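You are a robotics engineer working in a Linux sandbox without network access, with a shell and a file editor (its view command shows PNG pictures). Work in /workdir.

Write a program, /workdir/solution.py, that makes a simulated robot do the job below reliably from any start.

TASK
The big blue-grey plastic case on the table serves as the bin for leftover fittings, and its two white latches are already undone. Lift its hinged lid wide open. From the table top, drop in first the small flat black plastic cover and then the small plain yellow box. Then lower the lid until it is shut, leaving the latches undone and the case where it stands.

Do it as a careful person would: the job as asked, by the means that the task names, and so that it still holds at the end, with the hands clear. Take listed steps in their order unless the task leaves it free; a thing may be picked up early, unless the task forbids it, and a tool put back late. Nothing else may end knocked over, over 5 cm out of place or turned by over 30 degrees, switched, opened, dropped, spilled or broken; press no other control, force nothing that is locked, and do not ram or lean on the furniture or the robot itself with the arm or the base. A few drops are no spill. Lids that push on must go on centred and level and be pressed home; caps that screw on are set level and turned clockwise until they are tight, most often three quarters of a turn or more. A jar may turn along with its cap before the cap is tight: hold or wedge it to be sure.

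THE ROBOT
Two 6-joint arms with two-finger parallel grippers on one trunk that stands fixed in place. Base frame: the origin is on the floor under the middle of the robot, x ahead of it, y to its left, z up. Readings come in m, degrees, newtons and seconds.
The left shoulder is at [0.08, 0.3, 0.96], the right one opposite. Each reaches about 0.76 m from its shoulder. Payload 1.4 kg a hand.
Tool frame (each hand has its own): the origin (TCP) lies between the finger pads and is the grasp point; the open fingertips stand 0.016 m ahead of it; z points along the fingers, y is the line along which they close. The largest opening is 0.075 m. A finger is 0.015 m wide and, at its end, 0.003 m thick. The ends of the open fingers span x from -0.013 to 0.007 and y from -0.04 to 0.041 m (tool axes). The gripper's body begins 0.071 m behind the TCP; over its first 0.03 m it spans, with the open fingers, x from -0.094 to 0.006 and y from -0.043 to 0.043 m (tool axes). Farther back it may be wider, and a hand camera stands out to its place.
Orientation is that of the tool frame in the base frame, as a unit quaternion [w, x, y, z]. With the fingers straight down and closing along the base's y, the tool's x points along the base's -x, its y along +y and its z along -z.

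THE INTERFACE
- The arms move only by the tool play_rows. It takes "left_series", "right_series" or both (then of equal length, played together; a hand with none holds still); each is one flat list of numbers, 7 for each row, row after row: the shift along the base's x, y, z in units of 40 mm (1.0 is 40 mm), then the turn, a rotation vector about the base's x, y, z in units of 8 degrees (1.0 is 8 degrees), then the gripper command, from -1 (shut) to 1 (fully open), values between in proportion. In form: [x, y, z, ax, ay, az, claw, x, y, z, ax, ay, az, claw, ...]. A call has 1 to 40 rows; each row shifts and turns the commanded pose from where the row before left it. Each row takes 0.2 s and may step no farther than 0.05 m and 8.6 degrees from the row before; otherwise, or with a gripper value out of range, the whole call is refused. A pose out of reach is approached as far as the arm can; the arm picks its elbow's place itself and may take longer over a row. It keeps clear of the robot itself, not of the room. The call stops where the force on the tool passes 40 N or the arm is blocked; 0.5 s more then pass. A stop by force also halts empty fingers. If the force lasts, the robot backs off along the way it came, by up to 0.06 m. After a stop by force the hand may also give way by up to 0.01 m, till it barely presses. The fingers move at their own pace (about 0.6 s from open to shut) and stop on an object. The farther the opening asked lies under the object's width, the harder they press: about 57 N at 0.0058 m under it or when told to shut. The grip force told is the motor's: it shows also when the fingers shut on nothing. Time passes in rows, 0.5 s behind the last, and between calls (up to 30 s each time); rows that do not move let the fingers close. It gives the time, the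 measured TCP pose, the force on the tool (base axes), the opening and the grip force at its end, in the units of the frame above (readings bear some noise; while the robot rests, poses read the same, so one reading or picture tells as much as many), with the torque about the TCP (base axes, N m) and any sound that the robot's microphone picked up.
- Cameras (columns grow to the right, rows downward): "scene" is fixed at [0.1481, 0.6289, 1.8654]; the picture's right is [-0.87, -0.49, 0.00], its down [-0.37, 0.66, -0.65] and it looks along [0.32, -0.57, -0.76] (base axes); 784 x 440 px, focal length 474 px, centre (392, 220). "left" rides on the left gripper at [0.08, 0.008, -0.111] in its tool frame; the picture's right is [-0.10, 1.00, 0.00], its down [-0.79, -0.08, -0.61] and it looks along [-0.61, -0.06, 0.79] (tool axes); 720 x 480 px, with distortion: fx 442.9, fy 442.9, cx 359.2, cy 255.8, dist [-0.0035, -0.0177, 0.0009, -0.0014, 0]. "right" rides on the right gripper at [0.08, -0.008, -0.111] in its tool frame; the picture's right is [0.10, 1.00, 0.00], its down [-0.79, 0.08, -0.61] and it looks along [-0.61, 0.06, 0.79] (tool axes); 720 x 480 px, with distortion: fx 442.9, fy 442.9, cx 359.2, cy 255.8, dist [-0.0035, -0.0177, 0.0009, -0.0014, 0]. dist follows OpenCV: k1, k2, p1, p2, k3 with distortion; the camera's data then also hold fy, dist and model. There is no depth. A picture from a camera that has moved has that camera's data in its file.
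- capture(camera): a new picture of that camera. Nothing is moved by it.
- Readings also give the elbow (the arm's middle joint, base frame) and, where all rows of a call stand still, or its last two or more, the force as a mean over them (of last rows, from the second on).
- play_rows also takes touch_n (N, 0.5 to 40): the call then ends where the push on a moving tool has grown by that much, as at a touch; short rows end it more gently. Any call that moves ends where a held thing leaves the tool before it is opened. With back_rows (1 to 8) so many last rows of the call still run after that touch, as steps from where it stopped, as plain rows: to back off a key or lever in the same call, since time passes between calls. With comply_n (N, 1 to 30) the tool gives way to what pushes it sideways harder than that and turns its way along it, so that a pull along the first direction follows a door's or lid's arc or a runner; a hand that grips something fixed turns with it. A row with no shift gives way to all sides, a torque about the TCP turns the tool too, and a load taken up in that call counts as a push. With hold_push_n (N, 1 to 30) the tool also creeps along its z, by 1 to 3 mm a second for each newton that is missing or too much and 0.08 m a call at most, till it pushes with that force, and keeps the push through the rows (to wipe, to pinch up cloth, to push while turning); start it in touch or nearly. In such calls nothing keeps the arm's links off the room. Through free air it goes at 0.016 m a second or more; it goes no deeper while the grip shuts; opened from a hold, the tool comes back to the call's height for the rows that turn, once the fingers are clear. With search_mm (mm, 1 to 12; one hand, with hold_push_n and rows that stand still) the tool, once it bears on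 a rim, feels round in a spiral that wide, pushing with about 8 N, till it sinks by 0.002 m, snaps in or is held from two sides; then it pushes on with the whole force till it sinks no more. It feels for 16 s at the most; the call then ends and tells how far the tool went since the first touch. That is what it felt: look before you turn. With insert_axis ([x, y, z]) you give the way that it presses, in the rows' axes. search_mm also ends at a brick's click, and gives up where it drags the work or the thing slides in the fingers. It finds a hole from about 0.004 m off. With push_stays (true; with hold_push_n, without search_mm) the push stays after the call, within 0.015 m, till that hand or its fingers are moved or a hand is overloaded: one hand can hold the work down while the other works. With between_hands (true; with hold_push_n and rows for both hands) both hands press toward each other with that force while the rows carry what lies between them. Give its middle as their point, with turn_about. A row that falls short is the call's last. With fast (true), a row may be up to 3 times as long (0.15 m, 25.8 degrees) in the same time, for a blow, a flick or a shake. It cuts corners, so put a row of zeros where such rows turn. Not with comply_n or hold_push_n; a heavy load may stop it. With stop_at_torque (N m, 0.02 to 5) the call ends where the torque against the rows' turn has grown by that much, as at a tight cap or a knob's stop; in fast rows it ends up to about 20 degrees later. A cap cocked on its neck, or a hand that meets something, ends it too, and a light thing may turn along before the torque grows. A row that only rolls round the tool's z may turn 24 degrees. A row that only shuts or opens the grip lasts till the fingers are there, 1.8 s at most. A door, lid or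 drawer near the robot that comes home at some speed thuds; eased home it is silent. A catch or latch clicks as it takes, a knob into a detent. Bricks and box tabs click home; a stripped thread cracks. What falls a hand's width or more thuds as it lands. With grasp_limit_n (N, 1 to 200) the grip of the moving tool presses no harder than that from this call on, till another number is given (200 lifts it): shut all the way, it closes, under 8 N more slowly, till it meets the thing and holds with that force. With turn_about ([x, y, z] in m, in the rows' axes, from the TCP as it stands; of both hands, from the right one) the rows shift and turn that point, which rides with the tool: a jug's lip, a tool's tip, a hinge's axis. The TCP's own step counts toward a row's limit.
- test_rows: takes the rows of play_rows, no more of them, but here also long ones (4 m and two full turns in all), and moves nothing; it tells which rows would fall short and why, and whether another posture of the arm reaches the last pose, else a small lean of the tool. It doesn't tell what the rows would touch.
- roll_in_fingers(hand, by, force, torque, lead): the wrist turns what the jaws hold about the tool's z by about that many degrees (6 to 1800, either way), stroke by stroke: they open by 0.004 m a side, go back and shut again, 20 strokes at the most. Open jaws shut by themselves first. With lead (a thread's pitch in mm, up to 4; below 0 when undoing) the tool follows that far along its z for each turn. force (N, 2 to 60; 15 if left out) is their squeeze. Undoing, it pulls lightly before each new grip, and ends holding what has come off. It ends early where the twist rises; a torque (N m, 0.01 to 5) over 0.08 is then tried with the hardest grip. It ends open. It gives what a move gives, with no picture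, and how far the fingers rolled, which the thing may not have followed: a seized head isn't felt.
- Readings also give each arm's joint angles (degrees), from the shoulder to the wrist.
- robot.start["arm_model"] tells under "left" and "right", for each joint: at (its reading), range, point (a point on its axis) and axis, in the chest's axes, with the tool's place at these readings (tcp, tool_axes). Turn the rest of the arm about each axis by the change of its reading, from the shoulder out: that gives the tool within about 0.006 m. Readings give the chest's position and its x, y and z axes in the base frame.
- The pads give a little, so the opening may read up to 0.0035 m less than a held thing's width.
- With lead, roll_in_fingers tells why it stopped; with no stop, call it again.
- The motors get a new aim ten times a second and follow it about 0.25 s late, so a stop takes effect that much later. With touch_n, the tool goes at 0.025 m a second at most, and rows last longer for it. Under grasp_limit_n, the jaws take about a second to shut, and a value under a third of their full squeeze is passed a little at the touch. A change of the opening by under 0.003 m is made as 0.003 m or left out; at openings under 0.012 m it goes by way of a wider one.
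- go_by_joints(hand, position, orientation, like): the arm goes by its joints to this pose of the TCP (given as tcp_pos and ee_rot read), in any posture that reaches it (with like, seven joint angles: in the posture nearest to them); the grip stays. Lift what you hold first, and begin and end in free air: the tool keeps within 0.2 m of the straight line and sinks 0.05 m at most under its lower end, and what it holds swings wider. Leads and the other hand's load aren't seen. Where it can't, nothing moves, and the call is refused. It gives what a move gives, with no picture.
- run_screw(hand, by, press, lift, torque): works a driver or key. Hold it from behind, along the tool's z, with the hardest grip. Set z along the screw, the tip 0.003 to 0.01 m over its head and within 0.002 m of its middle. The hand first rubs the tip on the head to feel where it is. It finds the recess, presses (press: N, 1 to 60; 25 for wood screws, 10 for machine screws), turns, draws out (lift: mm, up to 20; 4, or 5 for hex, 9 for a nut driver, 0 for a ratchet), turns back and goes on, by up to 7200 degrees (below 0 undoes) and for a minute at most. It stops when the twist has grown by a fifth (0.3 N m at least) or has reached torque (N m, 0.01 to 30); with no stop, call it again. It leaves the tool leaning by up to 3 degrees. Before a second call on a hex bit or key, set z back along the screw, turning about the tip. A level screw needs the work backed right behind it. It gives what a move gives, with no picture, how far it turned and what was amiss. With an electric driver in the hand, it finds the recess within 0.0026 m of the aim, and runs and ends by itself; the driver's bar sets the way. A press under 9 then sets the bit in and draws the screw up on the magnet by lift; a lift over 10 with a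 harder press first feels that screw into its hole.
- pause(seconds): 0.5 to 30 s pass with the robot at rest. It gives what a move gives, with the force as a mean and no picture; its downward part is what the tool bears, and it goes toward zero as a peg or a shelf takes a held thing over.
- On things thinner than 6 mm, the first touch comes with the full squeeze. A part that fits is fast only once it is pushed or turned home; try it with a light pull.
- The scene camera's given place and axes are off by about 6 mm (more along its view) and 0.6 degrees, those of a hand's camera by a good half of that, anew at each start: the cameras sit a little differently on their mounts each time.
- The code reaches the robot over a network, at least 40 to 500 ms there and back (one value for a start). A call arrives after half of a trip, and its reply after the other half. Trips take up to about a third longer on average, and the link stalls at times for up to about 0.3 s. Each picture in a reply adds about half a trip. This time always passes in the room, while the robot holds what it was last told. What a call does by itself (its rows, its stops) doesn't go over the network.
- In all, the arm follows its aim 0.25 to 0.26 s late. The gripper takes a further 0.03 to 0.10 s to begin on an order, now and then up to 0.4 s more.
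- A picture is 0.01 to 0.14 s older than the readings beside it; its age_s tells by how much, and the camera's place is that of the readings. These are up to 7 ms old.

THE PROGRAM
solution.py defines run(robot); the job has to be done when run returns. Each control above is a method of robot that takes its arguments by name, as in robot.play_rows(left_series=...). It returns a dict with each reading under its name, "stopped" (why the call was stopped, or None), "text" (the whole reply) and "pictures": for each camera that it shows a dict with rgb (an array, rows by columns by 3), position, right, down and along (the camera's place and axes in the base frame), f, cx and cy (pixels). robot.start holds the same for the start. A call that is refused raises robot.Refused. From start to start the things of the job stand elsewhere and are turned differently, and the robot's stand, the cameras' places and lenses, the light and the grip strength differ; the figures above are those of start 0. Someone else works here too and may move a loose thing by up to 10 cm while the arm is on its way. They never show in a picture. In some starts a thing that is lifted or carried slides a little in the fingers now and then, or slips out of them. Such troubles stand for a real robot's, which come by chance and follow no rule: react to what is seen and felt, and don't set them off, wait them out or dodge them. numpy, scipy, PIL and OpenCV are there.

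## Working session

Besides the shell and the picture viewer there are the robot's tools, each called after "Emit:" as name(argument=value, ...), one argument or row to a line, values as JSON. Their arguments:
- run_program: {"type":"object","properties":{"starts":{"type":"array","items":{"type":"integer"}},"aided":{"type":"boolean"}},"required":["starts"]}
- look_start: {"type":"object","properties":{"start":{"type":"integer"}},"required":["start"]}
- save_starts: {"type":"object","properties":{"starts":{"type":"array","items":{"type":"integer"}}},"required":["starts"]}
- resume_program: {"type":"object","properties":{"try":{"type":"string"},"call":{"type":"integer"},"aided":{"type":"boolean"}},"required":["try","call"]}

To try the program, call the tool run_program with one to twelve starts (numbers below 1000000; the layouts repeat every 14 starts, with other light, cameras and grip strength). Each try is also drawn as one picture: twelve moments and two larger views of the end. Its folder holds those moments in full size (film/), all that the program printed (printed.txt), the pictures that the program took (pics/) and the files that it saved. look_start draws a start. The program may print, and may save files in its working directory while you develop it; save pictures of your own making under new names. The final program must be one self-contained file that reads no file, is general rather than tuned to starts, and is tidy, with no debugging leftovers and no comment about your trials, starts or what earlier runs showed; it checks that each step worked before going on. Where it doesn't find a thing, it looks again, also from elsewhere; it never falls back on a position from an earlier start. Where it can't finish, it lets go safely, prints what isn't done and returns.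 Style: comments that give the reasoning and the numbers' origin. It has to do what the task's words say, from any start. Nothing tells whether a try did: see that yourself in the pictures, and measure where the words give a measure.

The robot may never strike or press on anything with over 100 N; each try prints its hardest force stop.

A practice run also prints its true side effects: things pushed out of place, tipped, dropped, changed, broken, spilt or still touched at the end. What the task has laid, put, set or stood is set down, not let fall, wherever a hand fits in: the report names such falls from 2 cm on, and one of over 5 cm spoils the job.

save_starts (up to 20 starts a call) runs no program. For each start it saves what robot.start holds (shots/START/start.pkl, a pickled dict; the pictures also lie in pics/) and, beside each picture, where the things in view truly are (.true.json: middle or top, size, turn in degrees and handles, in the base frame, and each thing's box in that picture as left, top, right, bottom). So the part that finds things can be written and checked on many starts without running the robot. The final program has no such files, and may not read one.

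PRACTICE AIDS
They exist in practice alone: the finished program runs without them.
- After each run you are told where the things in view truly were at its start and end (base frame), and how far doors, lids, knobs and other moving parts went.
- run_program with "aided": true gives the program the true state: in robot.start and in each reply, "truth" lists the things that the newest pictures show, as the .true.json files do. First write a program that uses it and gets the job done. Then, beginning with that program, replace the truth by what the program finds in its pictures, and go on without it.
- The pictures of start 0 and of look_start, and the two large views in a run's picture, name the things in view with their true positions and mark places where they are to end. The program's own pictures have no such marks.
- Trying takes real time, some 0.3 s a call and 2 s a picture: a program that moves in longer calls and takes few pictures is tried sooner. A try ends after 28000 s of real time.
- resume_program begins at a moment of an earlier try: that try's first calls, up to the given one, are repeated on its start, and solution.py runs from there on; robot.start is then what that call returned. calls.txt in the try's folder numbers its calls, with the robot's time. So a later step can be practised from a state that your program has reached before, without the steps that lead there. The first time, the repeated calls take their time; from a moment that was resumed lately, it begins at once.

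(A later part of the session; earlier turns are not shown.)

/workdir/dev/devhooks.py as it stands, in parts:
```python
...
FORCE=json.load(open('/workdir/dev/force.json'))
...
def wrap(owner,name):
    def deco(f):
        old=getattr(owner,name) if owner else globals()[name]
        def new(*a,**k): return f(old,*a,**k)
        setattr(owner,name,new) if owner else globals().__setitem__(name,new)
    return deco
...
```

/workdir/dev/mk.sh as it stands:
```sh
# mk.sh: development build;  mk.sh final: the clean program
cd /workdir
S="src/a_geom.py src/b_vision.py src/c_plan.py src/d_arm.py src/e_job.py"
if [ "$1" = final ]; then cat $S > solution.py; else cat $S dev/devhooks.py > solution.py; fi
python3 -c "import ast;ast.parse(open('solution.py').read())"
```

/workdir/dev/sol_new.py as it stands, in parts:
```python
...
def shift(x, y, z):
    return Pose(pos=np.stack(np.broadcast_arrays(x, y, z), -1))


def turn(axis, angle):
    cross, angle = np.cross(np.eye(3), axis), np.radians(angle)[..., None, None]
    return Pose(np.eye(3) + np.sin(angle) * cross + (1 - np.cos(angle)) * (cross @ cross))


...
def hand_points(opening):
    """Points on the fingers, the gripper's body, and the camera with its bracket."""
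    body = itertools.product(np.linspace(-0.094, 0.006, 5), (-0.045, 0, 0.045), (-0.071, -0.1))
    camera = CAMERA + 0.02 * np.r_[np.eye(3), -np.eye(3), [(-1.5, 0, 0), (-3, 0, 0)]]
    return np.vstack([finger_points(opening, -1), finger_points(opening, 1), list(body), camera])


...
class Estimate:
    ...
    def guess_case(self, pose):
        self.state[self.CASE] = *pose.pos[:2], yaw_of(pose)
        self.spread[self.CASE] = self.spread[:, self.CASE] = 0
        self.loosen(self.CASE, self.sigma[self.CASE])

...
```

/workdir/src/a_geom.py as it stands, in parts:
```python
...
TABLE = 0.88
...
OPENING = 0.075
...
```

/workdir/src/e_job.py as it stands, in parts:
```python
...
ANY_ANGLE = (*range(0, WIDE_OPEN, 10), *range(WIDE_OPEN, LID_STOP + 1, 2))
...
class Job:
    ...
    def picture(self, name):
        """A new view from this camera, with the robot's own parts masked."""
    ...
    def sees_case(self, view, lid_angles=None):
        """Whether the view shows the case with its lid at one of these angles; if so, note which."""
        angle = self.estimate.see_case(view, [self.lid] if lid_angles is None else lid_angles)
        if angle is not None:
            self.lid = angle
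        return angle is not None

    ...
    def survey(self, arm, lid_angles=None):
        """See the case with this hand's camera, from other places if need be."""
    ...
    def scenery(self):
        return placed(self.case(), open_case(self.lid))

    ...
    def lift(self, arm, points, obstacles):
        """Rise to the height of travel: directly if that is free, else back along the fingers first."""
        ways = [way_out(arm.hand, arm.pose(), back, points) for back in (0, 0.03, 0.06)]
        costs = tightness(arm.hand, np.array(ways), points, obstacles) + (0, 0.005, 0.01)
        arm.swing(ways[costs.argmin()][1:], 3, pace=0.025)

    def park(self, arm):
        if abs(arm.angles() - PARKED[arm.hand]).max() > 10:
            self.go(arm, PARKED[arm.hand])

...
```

```bash
cd /workdir && awk 'NR>=80 && NR<=115{printf "%s %s %s | ", $1,$2,$4}' runs/054_start4055/calls.txt; cat > solution.py <<'EOF'
import numpy as np
def show(tag,robot,rep):
    t={x['name']:x for x in robot.capture(camera='right').get('truth') or []}.get('bit box')
    print(tag,rep.get('stopped'),np.round(rep['right_tcp_pos'],4),'w',rep['right_width'],'F',rep['right_finger_force'],t and (t['centre'],t['tilt']))
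def run(robot):
    show('start',robot,robot.start)
    for k in range(4):
        rep=robot.play_rows(right_series=[0,0,0,0,0,0,-1]*4,grasp_limit_n=4)
    show('grip',robot,rep)
    for k in range(3):
        rep=robot.play_rows(right_series=[0,0,0.5,0,0,0,-1])
        show(k,robot,rep)
    show('wait',robot,robot.pause(seconds=3))
EOF
```

```text
80 181.9 play_rows | 81 189.6 play_rows | 82 190.6 pause | 83 190.7 capture | 84 196.2 play_rows | 85 204.0 play_rows | 86 205.1 pause | 87 205.2 capture | 88 217.5 play_rows | 89 224.1 play_rows | 90 225.7 play_rows | 91 226.8 pause | 92 226.9 capture | 93 229.1 play_rows | 94 230.3 play_rows | 95 231.1 play_rows | 96 231.9 play_rows | 97 232.6 play_rows | 98 233.4 play_rows | 99 234.2 play_rows | 100 237.3 play_rows | 101 238.5 play_rows | 102 241.5 play_rows | 103 249.0 play_rows | 104 251.8 play_rows | 105 253.0 play_rows | 106 255.2 play_rows | 107 257.0 play_rows | 108 261.8 play_rows | 109 266.2 play_rows | 110 267.3 pause | 111 267.3 capture | 112 272.6 play_rows | 113 276.3 play_rows | 114 277.4 pause | 115 277.5 capture | 
```

Emit:
resume_program(
  try="054_start4055",
  call=99,
  aided=true,
)

```text
start 4055: the program ran to its end; ended at 248 s after 14 calls; force stops 0; side effects: yellow bit box is still touched; picture: runs/057_start4055/film.png
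truly, at the start (base frame, m): hinge case lid middle [0.57, 0.159, 0.994], turned to -0.0 degrees (shut 0.0, open 100.0); stay cover middle [0.496, -0.117, 0.888], turned -162.0 degrees; hinge case middle [0.57, 0.16, 0.93], turned -30.0 degrees; bit box middle [0.41, -0.01, 0.919], turned -180.0 degrees; hinge case right latch middle [0.574, -0.053, 0.952], turned to 80.0 degrees (shut 0.0, open 80.0); pipe bender lever middle [0.532, 0.592, 0.945], turned to 0.0 degrees (shut 0.0, open 100.0); hinge case left latch middle [0.384, 0.057, 0.952], turned to 80.0 degrees (shut 0.0, open 80.0); socket parts drawer middle [0.524, 0.157, 0.749], slid to 0.0 (shut 0.0, open 0.372); last length of the pipe in the bender middle [0.58, 0.574, 0.92], turned to 0.0 degrees (shut 0.0, open 30.0); breakers drawer middle [0.524, 0.612, 0.749], slid to 0.0 (shut 0.0, open 0.372); small wall unit middle [0.41, -0.68, 0.725], turned -90.0 degrees; pipe bender roller middle [0.556, 0.71, 0.92], turned to 0.0 degrees (shut 0.0, open 360.0)
truly, at the end (base frame, m): hinge case lid middle [0.66, 0.316, 1.127], turned to 97.5 degrees (shut 0.0, open 100.0); stay cover middle [0.471, 0.168, 0.899], turned -29.0 degrees; hinge case middle [0.57, 0.16, 0.93], turned -30.0 degrees; bit box middle [0.407, -0.011, 0.98], turned 180.0 degrees; hinge case left latch middle [0.384, 0.058, 0.952], turned to 80.0 degrees (shut 0.0, open 80.0); hinge case right latch middle [0.574, -0.052, 0.952], turned to 80.0 degrees (shut 0.0, open 80.0); cup hinge middle [0.522, 0.085, 0.895], turned -32.0 degrees; cup hinge middle [0.419, 0.146, 0.895], turned -29.0 degrees; hinge plate middle [0.6, 0.031, 0.889], turned -24.0 degrees; cup hinge middle [0.568, 0.164, 0.895], turned -35.0 degrees; cup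 hinge middle [0.464, 0.224, 0.895], turned -28.0 degrees; hinge plate middle [0.636, 0.095, 0.889], turned -36.0 degrees; cup hinge middle [0.509, 0.302, 0.895], turned -36.0 degrees; socket parts drawer middle [0.524, 0.157, 0.749], slid to 0.0 (shut 0.0, open 0.372); hinge plate middle [0.673, 0.158, 0.889], turned -30.0 degrees; cup hinge middle [0.612, 0.241, 0.895], turned -24.0 degrees
truly, parts that move: hinge case lid turns from 0 (shut) to 100 (open) degrees: -0 at the start, -0 to 97.5 on the way, 97.5 at the end; hinge case right latch turns from 0 (shut) to 80 (open) degrees: 80 at the start, 80 to 80 on the way, 80 at the end; pipe bender lever turns from 0 (shut) to 100 (open) degrees: 0 at the start, 0 to 0 on the way, 0 at the end; hinge case left latch turns from 0 (shut) to 80 (open) degrees: 80 at the start, 80 to 80 on the way, 80 at the end; socket parts drawer slides from 0 (shut) to 372 (open) mm: 0 at the start, 0 to 0 on the way, 0 at the end; last length of the pipe in the bender turns from 0 (shut) to 30 (open) degrees: 0 at the start, 0 to 0 on the way, 0 at the end; breakers drawer slides from 0 (shut) to 372 (open) mm: 0 at the start, 0 to 0 on the way, 0 at the end; pipe bender roller turns from 0 (shut) to 360 (open) degrees: 0 at the start, 0 to 0 on the way, 0 at the end
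start None [ 0.4105 -0.0081  0.9389] w 0.0688 F 0.1 ([0.41, -0.01, 0.919], 0)
grip None [ 0.4099 -0.0082  0.9385] w 0.0419 F 6.3 ([0.409, -0.01, 0.919], 0)
0 None [ 0.4084 -0.0089  0.9578] w 0.0419 F 6.0 ([0.408, -0.011, 0.938], 0)
1 None [ 0.4082 -0.0095  0.9798] w 0.0419 F 5.9 ([0.408, -0.011, 0.961], 0)
2 None [ 0.4079 -0.0099  0.9993] w 0.0419 F 5.3 ([0.407, -0.011, 0.98], 0)
wait None [ 0.4079 -0.0098  0.9993] w 0.0419 F 5.4 ([0.407, -0.011, 0.98], 0)
```

```bash
cd /workdir && cat >> dev/devhooks.py <<'EOF'
@wrap(Job,'find_case')
def _(old,job):
    if not FORCE.get('resume_open'): return old(job)
    job.robot.capture(camera='scene'); c=TRUTH['hinge case']
    job.estimate.guess_case(shift(*c['centre'][:2],TABLE)@turn(Z,c['yaw'])); job.lid=96
    for arm in job.arms.values(): job.lift(arm,hand_points(OPENING),job.scenery()); job.park(arm)
    job.sees_case(job.picture('scene'),ANY_ANGLE); job.survey(job.right); job.park(job.right); job.survey(job.left); job.park(job.left)
    job.seen_at+=[np.array(p) for p in FORCE.get('seen_at',[])]
@wrap(Job,'open_lid')
def _(old,job):
    if not FORCE.get('resume_open'): old(job)
EOF
echo '{"resume_open":1}' > dev/force.json; bash dev/mk.sh
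```

```text
(no output)
```

Emit:
resume_program(
  try="054_start4053",
  call=71,
  aided=true,
)

```text
start 4053: the program ran to its end; ended at 558 s after 147 calls; force stops 0; side effects: none; picture: runs/058_start4053/film.png
truly, at the start (base frame, m): hinge case lid middle [0.57, 0.159, 0.994], turned to -0.0 degrees (shut 0.0, open 100.0); stay cover middle [0.503, -0.121, 0.888], turned 116.0 degrees; hinge case middle [0.57, 0.16, 0.93], turned -30.0 degrees; bit box middle [0.41, -0.01, 0.919], turned -180.0 degrees; hinge case right latch middle [0.574, -0.053, 0.952], turned to 80.0 degrees (shut 0.0, open 80.0); pipe bender lever middle [0.532, 0.592, 0.945], turned to 0.0 degrees (shut 0.0, open 100.0); hinge case left latch middle [0.384, 0.057, 0.952], turned to 80.0 degrees (shut 0.0, open 80.0); socket parts drawer middle [0.524, 0.157, 0.749], slid to 0.0 (shut 0.0, open 0.372); last length of the pipe in the bender middle [0.58, 0.574, 0.92], turned to 0.0 degrees (shut 0.0, open 30.0); breakers drawer middle [0.524, 0.612, 0.749], slid to 0.0 (shut 0.0, open 0.372); fourth length of the pipe in the bender middle [0.58, 0.658, 0.92], turned to 0.0 degrees (shut 0.0, open 23.0); small wall unit middle [0.41, -0.68, 0.725], turned -90.0 degrees; third length of the pipe in the bender middle [0.58, 0.681, 0.92], turned to 0.0 degrees (shut 0.0, open 23.0)
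truly, at the end (base frame, m): hinge case lid middle [0.572, 0.159, 0.994], turned to -0.0 degrees (shut 0.0, open 100.0); hinge case middle [0.573, 0.16, 0.93], turned -30.0 degrees; pipe bender lever middle [0.532, 0.592, 0.945], turned to 0.0 degrees (shut 0.0, open 100.0); last length of the pipe in the bender middle [0.58, 0.574, 0.92], turned to 0.0 degrees (shut 0.0, open 30.0); fourth length of the pipe in the bender middle [0.58, 0.658, 0.92], turned to 0.0 degrees (shut 0.0, open 23.0); third length of the pipe in the bender middle [0.58, 0.681, 0.92], turned to 0.0 degrees (shut 0.0, open 23.0); hinge case left latch middle [0.386, 0.058, 0.952], turned to 80.0 degrees (shut 0.0, open 80.0); breakers drawer middle [0.524, 0.612, 0.749], slid to 0.0 (shut 0.0, open 0.372); small wall unit middle [0.41, -0.68, 0.725], turned -90.0 degrees
truly, parts that move: hinge case lid turns from 0 (shut) to 100 (open) degrees: -0 at the start, -0 to 96.7 on the way, -0 at the end; hinge case right latch turns from 0 (shut) to 80 (open) degrees: 80 at the start, 80 to 80 on the way, 80 at the end; pipe bender lever turns from 0 (shut) to 100 (open) degrees: 0 at the start, 0 to 0 on the way, 0 at the end; hinge case left latch turns from 0 (shut) to 80 (open) degrees: 80 at the start, 80 to 80 on the way, 80 at the end; socket parts drawer slides from 0 (shut) to 372 (open) mm: 0 at the start, 0 to 0 on the way, 0 at the end; last length of the pipe in the bender turns from 0 (shut) to 30 (open) degrees: 0 at the start, 0 to 0 on the way, 0 at the end; breakers drawer slides from 0 (shut) to 372 (open) mm: 0 at the start, 0 to 0 on the way, 0 at the end; fourth length of the pipe in the bender turns from 0 (shut) to 23 (open) degrees: 0 at the start, 0 to 0 on the way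, 0 at the end
Done: the cover and the box are in the case, and its lid is shut.
```

Emit:
resume_program(
  try="054_start4053",
  call=122,
  aided=true,
)

```text
start 4053: the program ran to its end; ended at 729 s after 177 calls; force stops 0; side effects: none; picture: runs/059_start4053/film.png
truly, at the start (base frame, m): hinge case lid middle [0.57, 0.159, 0.994], turned to -0.0 degrees (shut 0.0, open 100.0); stay cover middle [0.503, -0.121, 0.888], turned 116.0 degrees; hinge case middle [0.57, 0.16, 0.93], turned -30.0 degrees; bit box middle [0.41, -0.01, 0.919], turned -180.0 degrees; hinge case right latch middle [0.574, -0.053, 0.952], turned to 80.0 degrees (shut 0.0, open 80.0); pipe bender lever middle [0.532, 0.592, 0.945], turned to 0.0 degrees (shut 0.0, open 100.0); hinge case left latch middle [0.384, 0.057, 0.952], turned to 80.0 degrees (shut 0.0, open 80.0); socket parts drawer middle [0.524, 0.157, 0.749], slid to 0.0 (shut 0.0, open 0.372); last length of the pipe in the bender middle [0.58, 0.574, 0.92], turned to 0.0 degrees (shut 0.0, open 30.0); breakers drawer middle [0.524, 0.612, 0.749], slid to 0.0 (shut 0.0, open 0.372); fourth length of the pipe in the bender middle [0.58, 0.658, 0.92], turned to 0.0 degrees (shut 0.0, open 23.0); small wall unit middle [0.41, -0.68, 0.725], turned -90.0 degrees; third length of the pipe in the bender middle [0.58, 0.681, 0.92], turned to 0.0 degrees (shut 0.0, open 23.0)
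truly, at the end (base frame, m): hinge case lid middle [0.572, 0.159, 0.994], turned to -0.0 degrees (shut 0.0, open 100.0); hinge case middle [0.572, 0.16, 0.93], turned -30.0 degrees; pipe bender lever middle [0.532, 0.592, 0.945], turned to 0.0 degrees (shut 0.0, open 100.0); last length of the pipe in the bender middle [0.58, 0.574, 0.92], turned to 0.0 degrees (shut 0.0, open 30.0); fourth length of the pipe in the bender middle [0.58, 0.658, 0.92], turned to 0.0 degrees (shut 0.0, open 23.0); third length of the pipe in the bender middle [0.58, 0.681, 0.92], turned to 0.0 degrees (shut 0.0, open 23.0); hinge case left latch middle [0.386, 0.058, 0.952], turned to 80.0 degrees (shut 0.0, open 80.0); breakers drawer middle [0.524, 0.612, 0.749], slid to 0.0 (shut 0.0, open 0.372); small wall unit middle [0.41, -0.68, 0.725], turned -90.0 degrees
truly, parts that move: hinge case lid turns from 0 (shut) to 100 (open) degrees: -0 at the start, -0 to 96.6 on the way, -0 at the end; hinge case right latch turns from 0 (shut) to 80 (open) degrees: 80 at the start, 80 to 80 on the way, 80 at the end; pipe bender lever turns from 0 (shut) to 100 (open) degrees: 0 at the start, 0 to 0 on the way, 0 at the end; hinge case left latch turns from 0 (shut) to 80 (open) degrees: 80 at the start, 80 to 80 on the way, 80 at the end; socket parts drawer slides from 0 (shut) to 372 (open) mm: 0 at the start, 0 to 0 on the way, 0 at the end; last length of the pipe in the bender turns from 0 (shut) to 30 (open) degrees: 0 at the start, 0 to 0 on the way, 0 at the end; breakers drawer slides from 0 (shut) to 372 (open) mm: 0 at the start, 0 to 0 on the way, 0 at the end; fourth length of the pipe in the bender turns from 0 (shut) to 23 (open) degrees: 0 at the start, 0 to 0 on the way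, 0 at the end
Done: the cover and the box are in the case, and its lid is shut.
```

```bash
cd /workdir && for r in 058 059; do echo == $r; grep -v "^lead" runs/${r}_start4053/log.txt | cut -c1-150 | head -52; done
```

```text
== 058
LOOK 1 scene seen 96.0 true 96.5 0.86 blue 110
LOOK 2 right seen 96.0 true 96.5 0.91 blue 172
LOOK 3 left seen 96.0 true 96.5 0.97 blue 151
LOOK 4 right seen 96.0 true 96.5 0.82 blue 69
FIND yellow (1.0, 78, '[ -52 -230   41]', -150, 'err', '[ 1 -2  2]', 0, 0)
LOOK 5 left seen None true 96.5 0.66 blue 19
FIND yellow (1.0, 78, '[ -52 -235   34]', 31, 'err', '[ 2 -8 -5]', 1, 0)
LOOK 6 right seen 96.0 true 96.5 0.71 blue 54
FIND black (0.86, 16, '[ 116 -217    7]', 147, 'err', '[ 1 -1 -1]', 0, 0)
LOOK 7 right seen 96.0 true 96.5 0.88 blue 114
FIND black (0.95, 16, '[ 116 -221   13]', 147, 'err', '[ 1 -4  5]', 0, 0)
PLAN None
LOOK 8 right seen 96.0 true 96.5 0.93 blue 84
PRE 8 [10.7  2.2 -3.9 -0.4] (0.89, 16, '[ 123 -215    4]', 146, 'err', '[ 9  2 -4]', -1, 0)
AT right elbow 63 59 [-1.6 -1.4  9.2]
DRAG right asked [-100.    0.    0.] went [-95.7  -0.8  -0.8] aim-told [-14.5  -4.4 -19.4] [4.9 0.7 3.3]
DRAG right asked [-100.    0.    0.] went [-95.7  -0.8  -0.8] aim-told [-14.5  -4.4 -19.4] [4.9 0.7 3.3]
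PULL True
LOOK 9 right seen 96.0 true 96.5 0.71 blue 47
FIND black (0.6, 16, '[  38 -254   10]', 145, 'err', '[0 0 2]', -2, 0)
LOOK 10 right seen 96.0 true 96.5 0.88 blue 90
FIND black (0.86, 16, '[  40 -260   13]', 147, 'err', '[ 3 -5  5]', 0, 0)
PLAN ('right', 11, 23, 40)
LOOK 11 right seen None true 96.5 0.7 blue 30
PRE 11 [ 3.5  0.4 -2.1 -0.2] (0.9, 16, '[  43 -258    6]', 147, 'err', '[ 5 -3 -2]', 0, 0)
AT right elbow 44 43 [ 1.8  0.4 10. ]
GRIP 40.0
GRIP 39.4
GRIP 0.0
CARRY True [-113.  -39.  104.]
LOOK 12 left seen None true 96.5 0.68 blue 15
FIND yellow (1.0, 78, '[ -52 -236   34]', 31, 'err', '[ 2 -9 -5]', 1, 0)
LOOK 13 right seen 96.0 true 96.5 0.77 blue 58
FIND yellow (1.0, 78, '[ -53 -229   40]', 31, 'err', '[ 0 -2  1]', 1, 0)
PLAN ('left', 26, 8, 42)
LOOK 14 left seen None true 96.5 1.0 blue 12
PRE 14 [ 2.9  5.3 -5.9 -0.5] (0.75, 78, '[ -52 -231   33]', 30, 'err', '[ 2 -4 -6]', 0, 0)
AT left elbow 45 47 [ 7.7 -5.8  3.5]
GRIP 42.6
GRIP 42.6
GRIP 0.0
CARRY True [ 28. -42.  63.]
LOOK 15 right seen 96.0 true 96.6 0.95 blue 143
LOOK 16 left seen 96.0 true 96.6 0.97 blue 163
LOOK 17 left seen 94.0 true 96.6 0.73 blue 51
LOOK 18 right seen 18.0 true 17.5 0.76 blue 119
LOOK 19 right seen 18.0 true 17.4 0.75 blue 85
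LOOK 20 scene seen 0.0 true -0.0 0.99 blue 72
LOOK 21 right seen 0.0 true -0.0 0.98 blue 129
== 059
LOOK 1 scene seen 96.0 true 96.5 0.84 blue 108
LOOK 2 right seen 96.0 true 96.5 0.9 blue 172
LOOK 3 left seen 96.0 true 96.5 0.96 blue 150
LOOK 4 right seen 96.0 true 96.5 0.83 blue 68
FIND yellow (1.0, 78, '[ -52 -229   40]', 29, 'err', '[ 1 -2  1]', -1, 0)
LOOK 5 left seen None true 96.5 0.69 blue 20
FIND yellow (1.0, 78, '[ -52 -236   35]', 31, 'err', '[ 2 -8 -4]', 1, 0)
LOOK 6 right seen 96.0 true 96.5 0.73 blue 56
FIND black None
LOOK 7 right seen 96.0 true 96.5 0.7 blue 57
FIND black (0.65, 40, '[ -75 -350   19]', 121, 'err', '[-272 -141   11]', -28, 0)
LOOK 8 right seen 96.0 true 96.5 0.79 blue 76
FIND black (0.62, 40, '[  85 -145   26]', -179, 'err', '[-112   63   18]', 32, 0)
LOOK 9 left seen 96.0 true 96.5 0.8 blue 55
FIND black None
LOOK 10 right seen 96.0 true 96.5 0.6 blue 42
FIND black (1.0, 16, '[ 197 -209    8]', 149, 'err', '[1 0 0]', 0, 0)
LOOK 11 right seen 96.0 true 96.5 0.88 blue 42
FIND black (0.99, 16, '[ 197 -208    6]', 149, 'err', '[ 0  1 -2]', 0, 0)
PLAN None
LOOK 12 right seen None true 96.5 0.94 blue 33
PRE 12 [ 7.3 -1.4 -0.  -0.4] (0.9, 16, '[ 204 -207    8]', 149, 'err', '[7 2 0]', 0, 0)
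AT right elbow 37 34 [-11.4  -2.7   3.6]
DRAG right asked [-100.    0.    0.] went [-93.4  -0.6  -1.6] aim-told [-24.9  -6.3 -19. ] [7.  0.5 3.2]
DRAG right asked [-100.    0.    0.] went [-100.2   -0.6   -1.3] aim-told [-24.8  -5.9 -17.1] [-2.9 -1.   1.8]
PULL True
LOOK 13 right seen None true 96.5 0.82 blue 36
FIND black (0.72, 16, '[ 123 -247   10]', 150, 'err', '[-2  0  2]', 1, 0)
LOOK 14 right seen None true 96.5 0.64 blue 36
FIND black (0.95, 16, '[ 128 -250    6]', 149, 'err', '[ 3 -3 -2]', 0, 0)
PLAN None
LOOK 15 right seen 96.0 true 96.5 0.89 blue 78
PRE 15 [ 4.1  4.5 -0.8  0.3] (1.0, 16, '[ 129 -245    7]', 149, 'err', '[ 4  2 -1]', 0, 0)
AT right elbow 51 50 [-1.7  0.9  6.5]
DRAG right asked [-100.    0.    0.] went [-87.4   0.6  -1.2] aim-told [-27.5  -8.2 -18.1] [8.1 1.8 5.3]
DRAG right asked [-100.    0.    0.] went [-99.1   0.1  -0.8] aim-told [-28.4  -8.6 -16.2] [2.3 0.  2.6]
PULL True
LOOK 16 right seen None true 96.5 0.62 blue 25
FIND black (0.68, 16, '[  50 -293    4]', 149, 'err', '[ 2 -7 -4]', 0, 0)
LOOK 17 right seen 96.0 true 96.5 0.84 blue 54
FIND black (0.87, 16, '[  52 -287    8]', 146, 'err', '[ 3 -1  0]', -3, 0)
PLAN ('right', 5, 25, 40)
LOOK 18 right seen None true 96.5 0.38 dark blue 3
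PRE 18 [-0.2 -4.   0.4  2.9] (0.81, 16, '[  53 -291    8]', 149, 'err', '[ 5 -5  0]', 0, 0)
AT right elbow 46 47 [-0.9 -0.6  6.8]
GRIP 39.8
GRIP 39.6
GRIP 0.0
CARRY True [-114.  -38.  104.]
LOOK 19 left seen None true 96.5 0.67 dark blue 10
FIND yellow (1.0, 78, '[ -53 -234   34]', 30, 'err', '[ 1 -7 -5]', 0, 0)
LOOK 20 right seen 96.0 true 96.5 0.79 blue 67
```

```bash
cd /workdir && echo '{}' > dev/force.json && bash dev/mk.sh final && md5sum solution.py && awk 'length>112' solution.py; diff old/final_45d710b2.py solution.py
```

```text
69b029783c2a46eb01b7baef8c6c08a6  solution.py
841c841
<     """The short shifts along the table that give a hand more room over the box, the best first.
---
>     """The short shifts along the table that keep a box on it and clear of the obstacles.
845c845
<     heading, length = combinations(range(0, 360, 15), (0.035, 0.07))
---
>     heading, length = combinations(range(0, 360, 15), (0.035, 0.07, 0.1))
849,852c849,851
<     safe &= distances(obstacles, surface(resting) + shifts[:, None]).min(1) > 0.005
<     body = 0.07 * Z  # where the gripper's body would be
<     gain = distances(obstacles, ends + body) - distances(obstacles, resting.pose(body))
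<     return [shifts[index] for index in (-gain).argsort() if safe[index] and gain[index] > 0.015]
---
>     for part in (0.25, 0.5, 0.75, 1):  # it may begin in touch with something, but ends 5 mm clear
>         safe &= distances(obstacles, surface(resting) + part * shifts[:, None]).min(1) > 0.005 * part
>     return shifts[safe]
863c862
<         ways = [way_out(hand, shift(*part * pull) @ poses, 0.06, points) for part in (0, 0.5, 1)]
---
>         ways = [way_out(hand, shift(*part * pull) @ poses, 0.06, points) for part in np.linspace(0, 1, 4)]
873,879c872,885
<     """The best shift that a hand can give a flat box and its way to do so, or two Nones."""
<     if resting.half[2] < resting.half[0]:  # a tall box would tip
<         for pull in pulls(resting, on_table, obstacles)[:6]:
<             plan = min((touch(hand, resting, pull, obstacles) for hand in BASES), key=lambda plan: plan.cost)
<             if plan.cost < 1:
<                 return pull, plan
<     return None, None
---
>     """The shift of a flat box that leaves the easiest grasp and a hand's way to give it, or two Nones."""
>     def cost_after(pull):
>         moved = resting._replace(pose=shift(*pull) @ resting.pose)
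>         easiest = min((grasp.cost for hand in BASES for grasp in grasps(hand, moved, obstacles)), default=1)
>         return easiest + 0.2 * np.linalg.norm(pull)  # the shorter, the less it can run into
> 
>     if resting.half[2] > resting.half[0]:  # a tall box would tip
>         return None, None
>     shifts = pulls(resting, on_table, obstacles)
>     costs, as_it_lies = np.array([cost_after(pull) for pull in shifts]), cost_after(np.zeros(3))
>     drags = [(costs[index] + plan.cost, shifts[index], plan)
>              for index in costs.argsort()[:8] if costs[index] < as_it_lies
>              for hand in BASES if (plan := touch(hand, resting, shifts[index], obstacles)).cost < 1]
>     return min(drags, key=lambda drag: drag[0], default=(0, None, None))[1:]
```

Emit:
run_program(
  starts=[4056,4057,4058,4059,4060,4061,4062],
)

```text
start 4056: the program ran to its end; ended at 349 s after 153 calls; force stops 0; side effects: none; picture: runs/060_start4056/film.png
truly, at the start (base frame, m): hinge case lid middle [0.57, 0.209, 0.994], turned to -0.0 degrees (shut 0.0, open 100.0); stay cover middle [0.481, -0.072, 0.888], turned 144.0 degrees; hinge case middle [0.57, 0.21, 0.93], turned -30.0 degrees; bit box middle [0.41, 0.04, 0.919], turned -180.0 degrees; hinge case left latch middle [0.384, 0.107, 0.952], turned to 80.0 degrees (shut 0.0, open 80.0); socket parts drawer middle [0.524, 0.207, 0.749], slid to 0.0 (shut 0.0, open 0.372); hinge case right latch middle [0.574, -0.003, 0.952], turned to 80.0 degrees (shut 0.0, open 80.0); small wall unit middle [0.41, -0.63, 0.725], turned -90.0 degrees; breakers drawer middle [0.524, 0.662, 0.749], slid to 0.0 (shut 0.0, open 0.372)
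truly, at the end (base frame, m): hinge case lid middle [0.571, 0.209, 0.994], turned to -0.0 degrees (shut 0.0, open 100.0); hinge case middle [0.572, 0.21, 0.93], turned -30.0 degrees; hinge case left latch middle [0.385, 0.108, 0.952], turned to 80.0 degrees (shut 0.0, open 80.0); small wall unit middle [0.41, -0.63, 0.725], turned -90.0 degrees
truly, parts that move: hinge case lid turns from 0 (shut) to 100 (open) degrees: -0 at the start, -0 to 96.5 on the way, -0 at the end; hinge case left latch turns from 0 (shut) to 80 (open) degrees: 80 at the start, 80 to 80 on the way, 80 at the end; socket parts drawer slides from 0 (shut) to 372 (open) mm: 0 at the start, 0 to 0 on the way, 0 at the end; hinge case right latch turns from 0 (shut) to 80 (open) degrees: 80 at the start, 80 to 80 on the way, 80 at the end; breakers drawer slides from 0 (shut) to 372 (open) mm: 0 at the start, 0 to 0 on the way, 0 at the end; pipe bender lever turns from 0 (shut) to 100 (open) degrees: 0 at the start, 0 to 0 on the way, 0 at the end; last length of the pipe in the bender turns from 0 (shut) to 30 (open) degrees: 0 at the start, 0 to 0 on the way, 0 at the end
Done: the cover and the box are in the case, and its lid is shut.

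start 4057: the program ran to its end; ended at 374 s after 152 calls; force stops 0; side effects: none; picture: runs/060_start4057/film.png
truly, at the start (base frame, m): hinge case lid middle [0.57, 0.159, 0.994], turned to -0.0 degrees (shut 0.0, open 100.0); stay cover middle [0.396, -0.117, 0.888], turned 13.0 degrees; hinge case middle [0.57, 0.16, 0.93], turned -30.0 degrees; bit box middle [0.41, -0.01, 0.919], turned -180.0 degrees; hinge case right latch middle [0.574, -0.053, 0.952], turned to 80.0 degrees (shut 0.0, open 80.0); hinge case left latch middle [0.384, 0.057, 0.952], turned to 80.0 degrees (shut 0.0, open 80.0); socket parts drawer middle [0.524, 0.157, 0.749], slid to 0.0 (shut 0.0, open 0.372); breakers drawer middle [0.524, 0.612, 0.749], slid to 0.0 (shut 0.0, open 0.372); small wall unit middle [0.41, -0.68, 0.725], turned -90.0 degrees
truly, at the end (base frame, m): hinge case lid middle [0.57, 0.159, 0.994], turned to -0.0 degrees (shut 0.0, open 100.0); hinge case middle [0.57, 0.16, 0.93], turned -30.0 degrees; hinge case left latch middle [0.384, 0.058, 0.952], turned to 80.0 degrees (shut 0.0, open 80.0); small wall unit middle [0.41, -0.68, 0.725], turned -90.0 degrees
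truly, parts that move: hinge case lid turns from 0 (shut) to 100 (open) degrees: -0 at the start, -0 to 95.4 on the way, -0 at the end; hinge case right latch turns from 0 (shut) to 80 (open) degrees: 80 at the start, 80 to 80 on the way, 80 at the end; hinge case left latch turns from 0 (shut) to 80 (open) degrees: 80 at the start, 80 to 80 on the way, 80 at the end; socket parts drawer slides from 0 (shut) to 372 (open) mm: 0 at the start, 0 to 0 on the way, 0 at the end; breakers drawer slides from 0 (shut) to 372 (open) mm: 0 at the start, 0 to 0 on the way, 0 at the end
Done: the cover and the box are in the case, and its lid is shut.

start 4058: the program ran to its end; ended at 415 s after 156 calls; force stops 0; side effects: none; picture: runs/060_start4058/film.png
truly, at the start (base frame, m): hinge case lid middle [0.57, 0.159, 0.994], turned to -0.0 degrees (shut 0.0, open 100.0); stay cover middle [0.432, -0.131, 0.888], turned -17.0 degrees; hinge case middle [0.57, 0.16, 0.93], turned -30.0 degrees; bit box middle [0.41, -0.01, 0.919], turned -180.0 degrees; hinge case right latch middle [0.574, -0.053, 0.952], turned to 80.0 degrees (shut 0.0, open 80.0); pipe bender lever middle [0.532, 0.592, 0.945], turned to 0.0 degrees (shut 0.0, open 100.0); hinge case left latch middle [0.384, 0.057, 0.952], turned to 80.0 degrees (shut 0.0, open 80.0); socket parts drawer middle [0.524, 0.157, 0.749], slid to 0.0 (shut 0.0, open 0.372); breakers drawer middle [0.524, 0.612, 0.749], slid to 0.0 (shut 0.0, open 0.372); small wall unit middle [0.41, -0.68, 0.725], turned -90.0 degrees
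truly, at the end (base frame, m): hinge case lid middle [0.57, 0.16, 0.994], turned to -0.0 degrees (shut 0.0, open 100.0); hinge case middle [0.57, 0.16, 0.93], turned -30.0 degrees; pipe bender lever middle [0.532, 0.592, 0.945], turned to 0.0 degrees (shut 0.0, open 100.0); hinge case left latch middle [0.384, 0.058, 0.952], turned to 80.0 degrees (shut 0.0, open 80.0); small wall unit middle [0.41, -0.68, 0.725], turned -90.0 degrees
truly, parts that move: hinge case lid turns from 0 (shut) to 100 (open) degrees: -0 at the start, -0 to 97.1 on the way, -0 at the end; hinge case right latch turns from 0 (shut) to 80 (open) degrees: 80 at the start, 80 to 80 on the way, 80 at the end; pipe bender lever turns from 0 (shut) to 100 (open) degrees: 0 at the start, 0 to 0 on the way, 0 at the end; hinge case left latch turns from 0 (shut) to 80 (open) degrees: 80 at the start, 80 to 80 on the way, 80 at the end; socket parts drawer slides from 0 (shut) to 372 (open) mm: 0 at the start, 0 to 0 on the way, 0 at the end; breakers drawer slides from 0 (shut) to 372 (open) mm: 0 at the start, 0 to 0 on the way, 0 at the end
Done: the cover and the box are in the case, and its lid is shut.

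start 4059: the program ran to its end; ended at 401 s after 143 calls; force stops 0; side effects: none; picture: runs/060_start4059/film.png
truly, at the start (base frame, m): hinge case lid middle [0.57, 0.109, 0.994], turned to -0.0 degrees (shut 0.0, open 100.0); stay cover middle [0.407, -0.181, 0.888], turned -144.0 degrees; hinge case middle [0.57, 0.11, 0.93], turned -30.0 degrees; bit box middle [0.41, -0.06, 0.919], turned -180.0 degrees; hinge case right latch middle [0.574, -0.103, 0.952], turned to 80.0 degrees (shut 0.0, open 80.0); hinge case left latch middle [0.384, 0.007, 0.952], turned to 80.0 degrees (shut 0.0, open 80.0); socket parts drawer middle [0.524, 0.107, 0.749], slid to 0.0 (shut 0.0, open 0.372); breakers drawer middle [0.524, 0.562, 0.749], slid to 0.0 (shut 0.0, open 0.372); insulating tape middle [0.79, -0.11, 0.889], turned -90.0 degrees
truly, at the end (base frame, m): hinge case lid middle [0.572, 0.109, 0.994], turned to -0.0 degrees (shut 0.0, open 100.0); hinge case middle [0.573, 0.109, 0.93], turned -30.0 degrees
truly, parts that move: hinge case lid turns from 0 (shut) to 100 (open) degrees: -0 at the start, -0 to 96.4 on the way, -0 at the end; hinge case right latch turns from 0 (shut) to 80 (open) degrees: 80 at the start, 80 to 80 on the way, 80 at the end; hinge case left latch turns from 0 (shut) to 80 (open) degrees: 80 at the start, 80 to 80 on the way, 80 at the end; socket parts drawer slides from 0 (shut) to 372 (open) mm: 0 at the start, 0 to 0 on the way, 0 at the end; breakers drawer slides from 0 (shut) to 372 (open) mm: 0 at the start, 0 to 0 on the way, 0 at the end
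Done: the cover and the box are in the case, and its lid is shut.

start 4060: the program ran to its end; ended at 384 s after 156 calls; force stops 0; side effects: none; picture: runs/060_start4060/film.png
truly, at the start (base frame, m): hinge case lid middle [0.57, 0.109, 0.994], turned to -0.0 degrees (shut 0.0, open 100.0); stay cover middle [0.384, -0.188, 0.888], turned 175.0 degrees; hinge case middle [0.57, 0.11, 0.93], turned -30.0 degrees; bit box middle [0.41, -0.06, 0.919], turned -180.0 degrees; hinge case right latch middle [0.574, -0.103, 0.952], turned to 80.0 degrees (shut 0.0, open 80.0); hinge case left latch middle [0.384, 0.007, 0.952], turned to 80.0 degrees (shut 0.0, open 80.0); socket parts drawer middle [0.524, 0.107, 0.749], slid to 0.0 (shut 0.0, open 0.372); pipe bender lever middle [0.532, 0.542, 0.945], turned to 0.0 degrees (shut 0.0, open 100.0); last length of the pipe in the bender middle [0.58, 0.524, 0.92], turned to 0.0 degrees (shut 0.0, open 30.0); breakers drawer middle [0.524, 0.562, 0.749], slid to 0.0 (shut 0.0, open 0.372); fourth length of the pipe in the bender middle [0.58, 0.608, 0.92], turned to 0.0 degrees (shut 0.0, open 23.0); insulating tape middle [0.79, -0.11, 0.889], turned -90.0 degrees
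truly, at the end (base frame, m): hinge case lid middle [0.57, 0.11, 0.994], turned to -0.0 degrees (shut 0.0, open 100.0); hinge case middle [0.57, 0.11, 0.93], turned -30.0 degrees; pipe bender lever middle [0.532, 0.542, 0.945], turned to 0.0 degrees (shut 0.0, open 100.0); last length of the pipe in the bender middle [0.58, 0.524, 0.92], turned to 0.0 degrees (shut 0.0, open 30.0); fourth length of the pipe in the bender middle [0.58, 0.608, 0.92], turned to 0.0 degrees (shut 0.0, open 23.0)
truly, parts that move: hinge case lid turns from 0 (shut) to 100 (open) degrees: -0 at the start, -0 to 96.7 on the way, -0 at the end; hinge case right latch turns from 0 (shut) to 80 (open) degrees: 80 at the start, 80 to 80 on the way, 80 at the end; hinge case left latch turns from 0 (shut) to 80 (open) degrees: 80 at the start, 80 to 80 on the way, 80 at the end; socket parts drawer slides from 0 (shut) to 372 (open) mm: 0 at the start, 0 to 0 on the way, 0 at the end; pipe bender lever turns from 0 (shut) to 100 (open) degrees: 0 at the start, 0 to 0 on the way, 0 at the end; last length of the pipe in the bender turns from 0 (shut) to 30 (open) degrees: 0 at the start, 0 to 0 on the way, 0 at the end; breakers drawer slides from 0 (shut) to 372 (open) mm: 0 at the start, 0 to 0 on the way, 0 at the end; fourth length of the pipe in the bender turns from 0 (shut) to 23 (open) degrees: 0 at the start, 0 to 0 on the way, 0 at the end
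Done: the cover and the box are in the case, and its lid is shut.

start 4061: the program ran to its end; ended at 413 s after 162 calls; force stops 0; side effects: none; picture: runs/060_start4061/film.png
truly, at the start (base frame, m): hinge case lid middle [0.57, 0.159, 0.994], turned to -0.0 degrees (shut 0.0, open 100.0); stay cover middle [0.373, -0.121, 0.888], turned 72.0 degrees; hinge case middle [0.57, 0.16, 0.93], turned -30.0 degrees; bit box middle [0.41, -0.01, 0.919], turned -180.0 degrees; hinge case right latch middle [0.574, -0.053, 0.952], turned to 80.0 degrees (shut 0.0, open 80.0); pipe bender lever middle [0.532, 0.592, 0.945], turned to 0.0 degrees (shut 0.0, open 100.0); hinge case left latch middle [0.384, 0.057, 0.952], turned to 80.0 degrees (shut 0.0, open 80.0); socket parts drawer middle [0.524, 0.157, 0.749], slid to 0.0 (shut 0.0, open 0.372); last length of the pipe in the bender middle [0.58, 0.574, 0.92], turned to 0.0 degrees (shut 0.0, open 30.0); breakers drawer middle [0.524, 0.612, 0.749], slid to 0.0 (shut 0.0, open 0.372); fourth length of the pipe in the bender middle [0.58, 0.658, 0.92], turned to 0.0 degrees (shut 0.0, open 23.0); small wall unit middle [0.41, -0.68, 0.725], turned -90.0 degrees; third length of the pipe in the bender middle [0.58, 0.681, 0.92], turned to 0.0 degrees (shut 0.0, open 23.0)
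truly, at the end (base frame, m): hinge case lid middle [0.576, 0.162, 0.994], turned to -0.0 degrees (shut 0.0, open 100.0); hinge case middle [0.576, 0.163, 0.93], turned -30.0 degrees; pipe bender lever middle [0.532, 0.592, 0.945], turned to 0.0 degrees (shut 0.0, open 100.0); last length of the pipe in the bender middle [0.58, 0.574, 0.92], turned to 0.0 degrees (shut 0.0, open 30.0); fourth length of the pipe in the bender middle [0.58, 0.658, 0.92], turned to 0.0 degrees (shut 0.0, open 23.0); third length of the pipe in the bender middle [0.58, 0.681, 0.92], turned to 0.0 degrees (shut 0.0, open 23.0); hinge case left latch middle [0.389, 0.061, 0.952], turned to 80.0 degrees (shut 0.0, open 80.0); small wall unit middle [0.41, -0.68, 0.725], turned -90.0 degrees
truly, parts that move: hinge case lid turns from 0 (shut) to 100 (open) degrees: -0 at the start, -0 to 98.2 on the way, -0 at the end; hinge case right latch turns from 0 (shut) to 80 (open) degrees: 80 at the start, 80 to 80 on the way, 80 at the end; pipe bender lever turns from 0 (shut) to 100 (open) degrees: 0 at the start, 0 to 0 on the way, 0 at the end; hinge case left latch turns from 0 (shut) to 80 (open) degrees: 80 at the start, 80 to 80 on the way, 80 at the end; socket parts drawer slides from 0 (shut) to 372 (open) mm: 0 at the start, 0 to 0 on the way, 0 at the end; last length of the pipe in the bender turns from 0 (shut) to 30 (open) degrees: 0 at the start, 0 to 0 on the way, 0 at the end; breakers drawer slides from 0 (shut) to 372 (open) mm: 0 at the start, 0 to 0 on the way, 0 at the end; fourth length of the pipe in the bender turns from 0 (shut) to 23 (open) degrees: 0 at the start, 0 to 0 on the way, 0 at the end
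Done: the cover and the box are in the case, and its lid is shut.

start 4062: the program ran to its end; ended at 457 s after 170 calls; force stops 0; side effects: none; picture: runs/060_start4062/film.png
truly, at the start (base frame, m): hinge case lid middle [0.57, 0.159, 0.994], turned to -0.0 degrees (shut 0.0, open 100.0); stay cover middle [0.396, -0.116, 0.888], turned 12.0 degrees; hinge case middle [0.57, 0.16, 0.93], turned -30.0 degrees; bit box middle [0.41, -0.01, 0.919], turned -180.0 degrees; hinge case right latch middle [0.574, -0.053, 0.952], turned to 80.0 degrees (shut 0.0, open 80.0); pipe bender lever middle [0.532, 0.592, 0.945], turned to 0.0 degrees (shut 0.0, open 100.0); hinge case left latch middle [0.384, 0.057, 0.952], turned to 80.0 degrees (shut 0.0, open 80.0); socket parts drawer middle [0.524, 0.157, 0.749], slid to 0.0 (shut 0.0, open 0.372); last length of the pipe in the bender middle [0.58, 0.574, 0.92], turned to 0.0 degrees (shut 0.0, open 30.0); breakers drawer middle [0.524, 0.612, 0.749], slid to 0.0 (shut 0.0, open 0.372); fourth length of the pipe in the bender middle [0.58, 0.658, 0.92], turned to 0.0 degrees (shut 0.0, open 23.0); small wall unit middle [0.41, -0.68, 0.725], turned -90.0 degrees; third length of the pipe in the bender middle [0.58, 0.681, 0.92], turned to 0.0 degrees (shut 0.0, open 23.0); pipe bender roller middle [0.556, 0.71, 0.92], turned to 0.0 degrees (shut 0.0, open 360.0)
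truly, at the end (base frame, m): hinge case lid middle [0.57, 0.159, 0.994], turned to -0.0 degrees (shut 0.0, open 100.0); hinge case middle [0.57, 0.16, 0.93], turned -30.0 degrees; pipe bender lever middle [0.532, 0.592, 0.945], turned to 0.0 degrees (shut 0.0, open 100.0); last length of the pipe in the bender middle [0.58, 0.574, 0.92], turned to 0.0 degrees (shut 0.0, open 30.0); fourth length of the pipe in the bender middle [0.58, 0.658, 0.92], turned to 0.0 degrees (shut 0.0, open 23.0); third length of the pipe in the bender middle [0.58, 0.681, 0.92], turned to 0.0 degrees (shut 0.0, open 23.0); pipe bender roller middle [0.556, 0.71, 0.92], turned to 0.0 degrees (shut 0.0, open 360.0); hinge case left latch middle [0.384, 0.058, 0.952], turned to 80.0 degrees (shut 0.0, open 80.0); breakers drawer middle [0.524, 0.612, 0.749], slid to 0.0 (shut 0.0, open 0.372); small wall unit middle [0.41, -0.68, 0.725], turned -90.0 degrees
truly, parts that move: hinge case lid turns from 0 (shut) to 100 (open) degrees: -0 at the start, -0 to 95.2 on the way, -0 at the end; hinge case right latch turns from 0 (shut) to 80 (open) degrees: 80 at the start, 80 to 80 on the way, 80 at the end; pipe bender lever turns from 0 (shut) to 100 (open) degrees: 0 at the start, 0 to 0 on the way, 0 at the end; hinge case left latch turns from 0 (shut) to 80 (open) degrees: 80 at the start, 80 to 80 on the way, 80 at the end; socket parts drawer slides from 0 (shut) to 372 (open) mm: 0 at the start, 0 to 0 on the way, 0 at the end; last length of the pipe in the bender turns from 0 (shut) to 30 (open) degrees: 0 at the start, 0 to 0 on the way, 0 at the end; breakers drawer slides from 0 (shut) to 372 (open) mm: 0 at the start, 0 to 0 on the way, 0 at the end; fourth length of the pipe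 in the bender turns from 0 (shut) to 23 (open) degrees: 0 at the start, 0 to 0 on the way, 0 at the end
The black cover is not where it was seen.
Done: the cover and the box are in the case, and its lid is shut.
```

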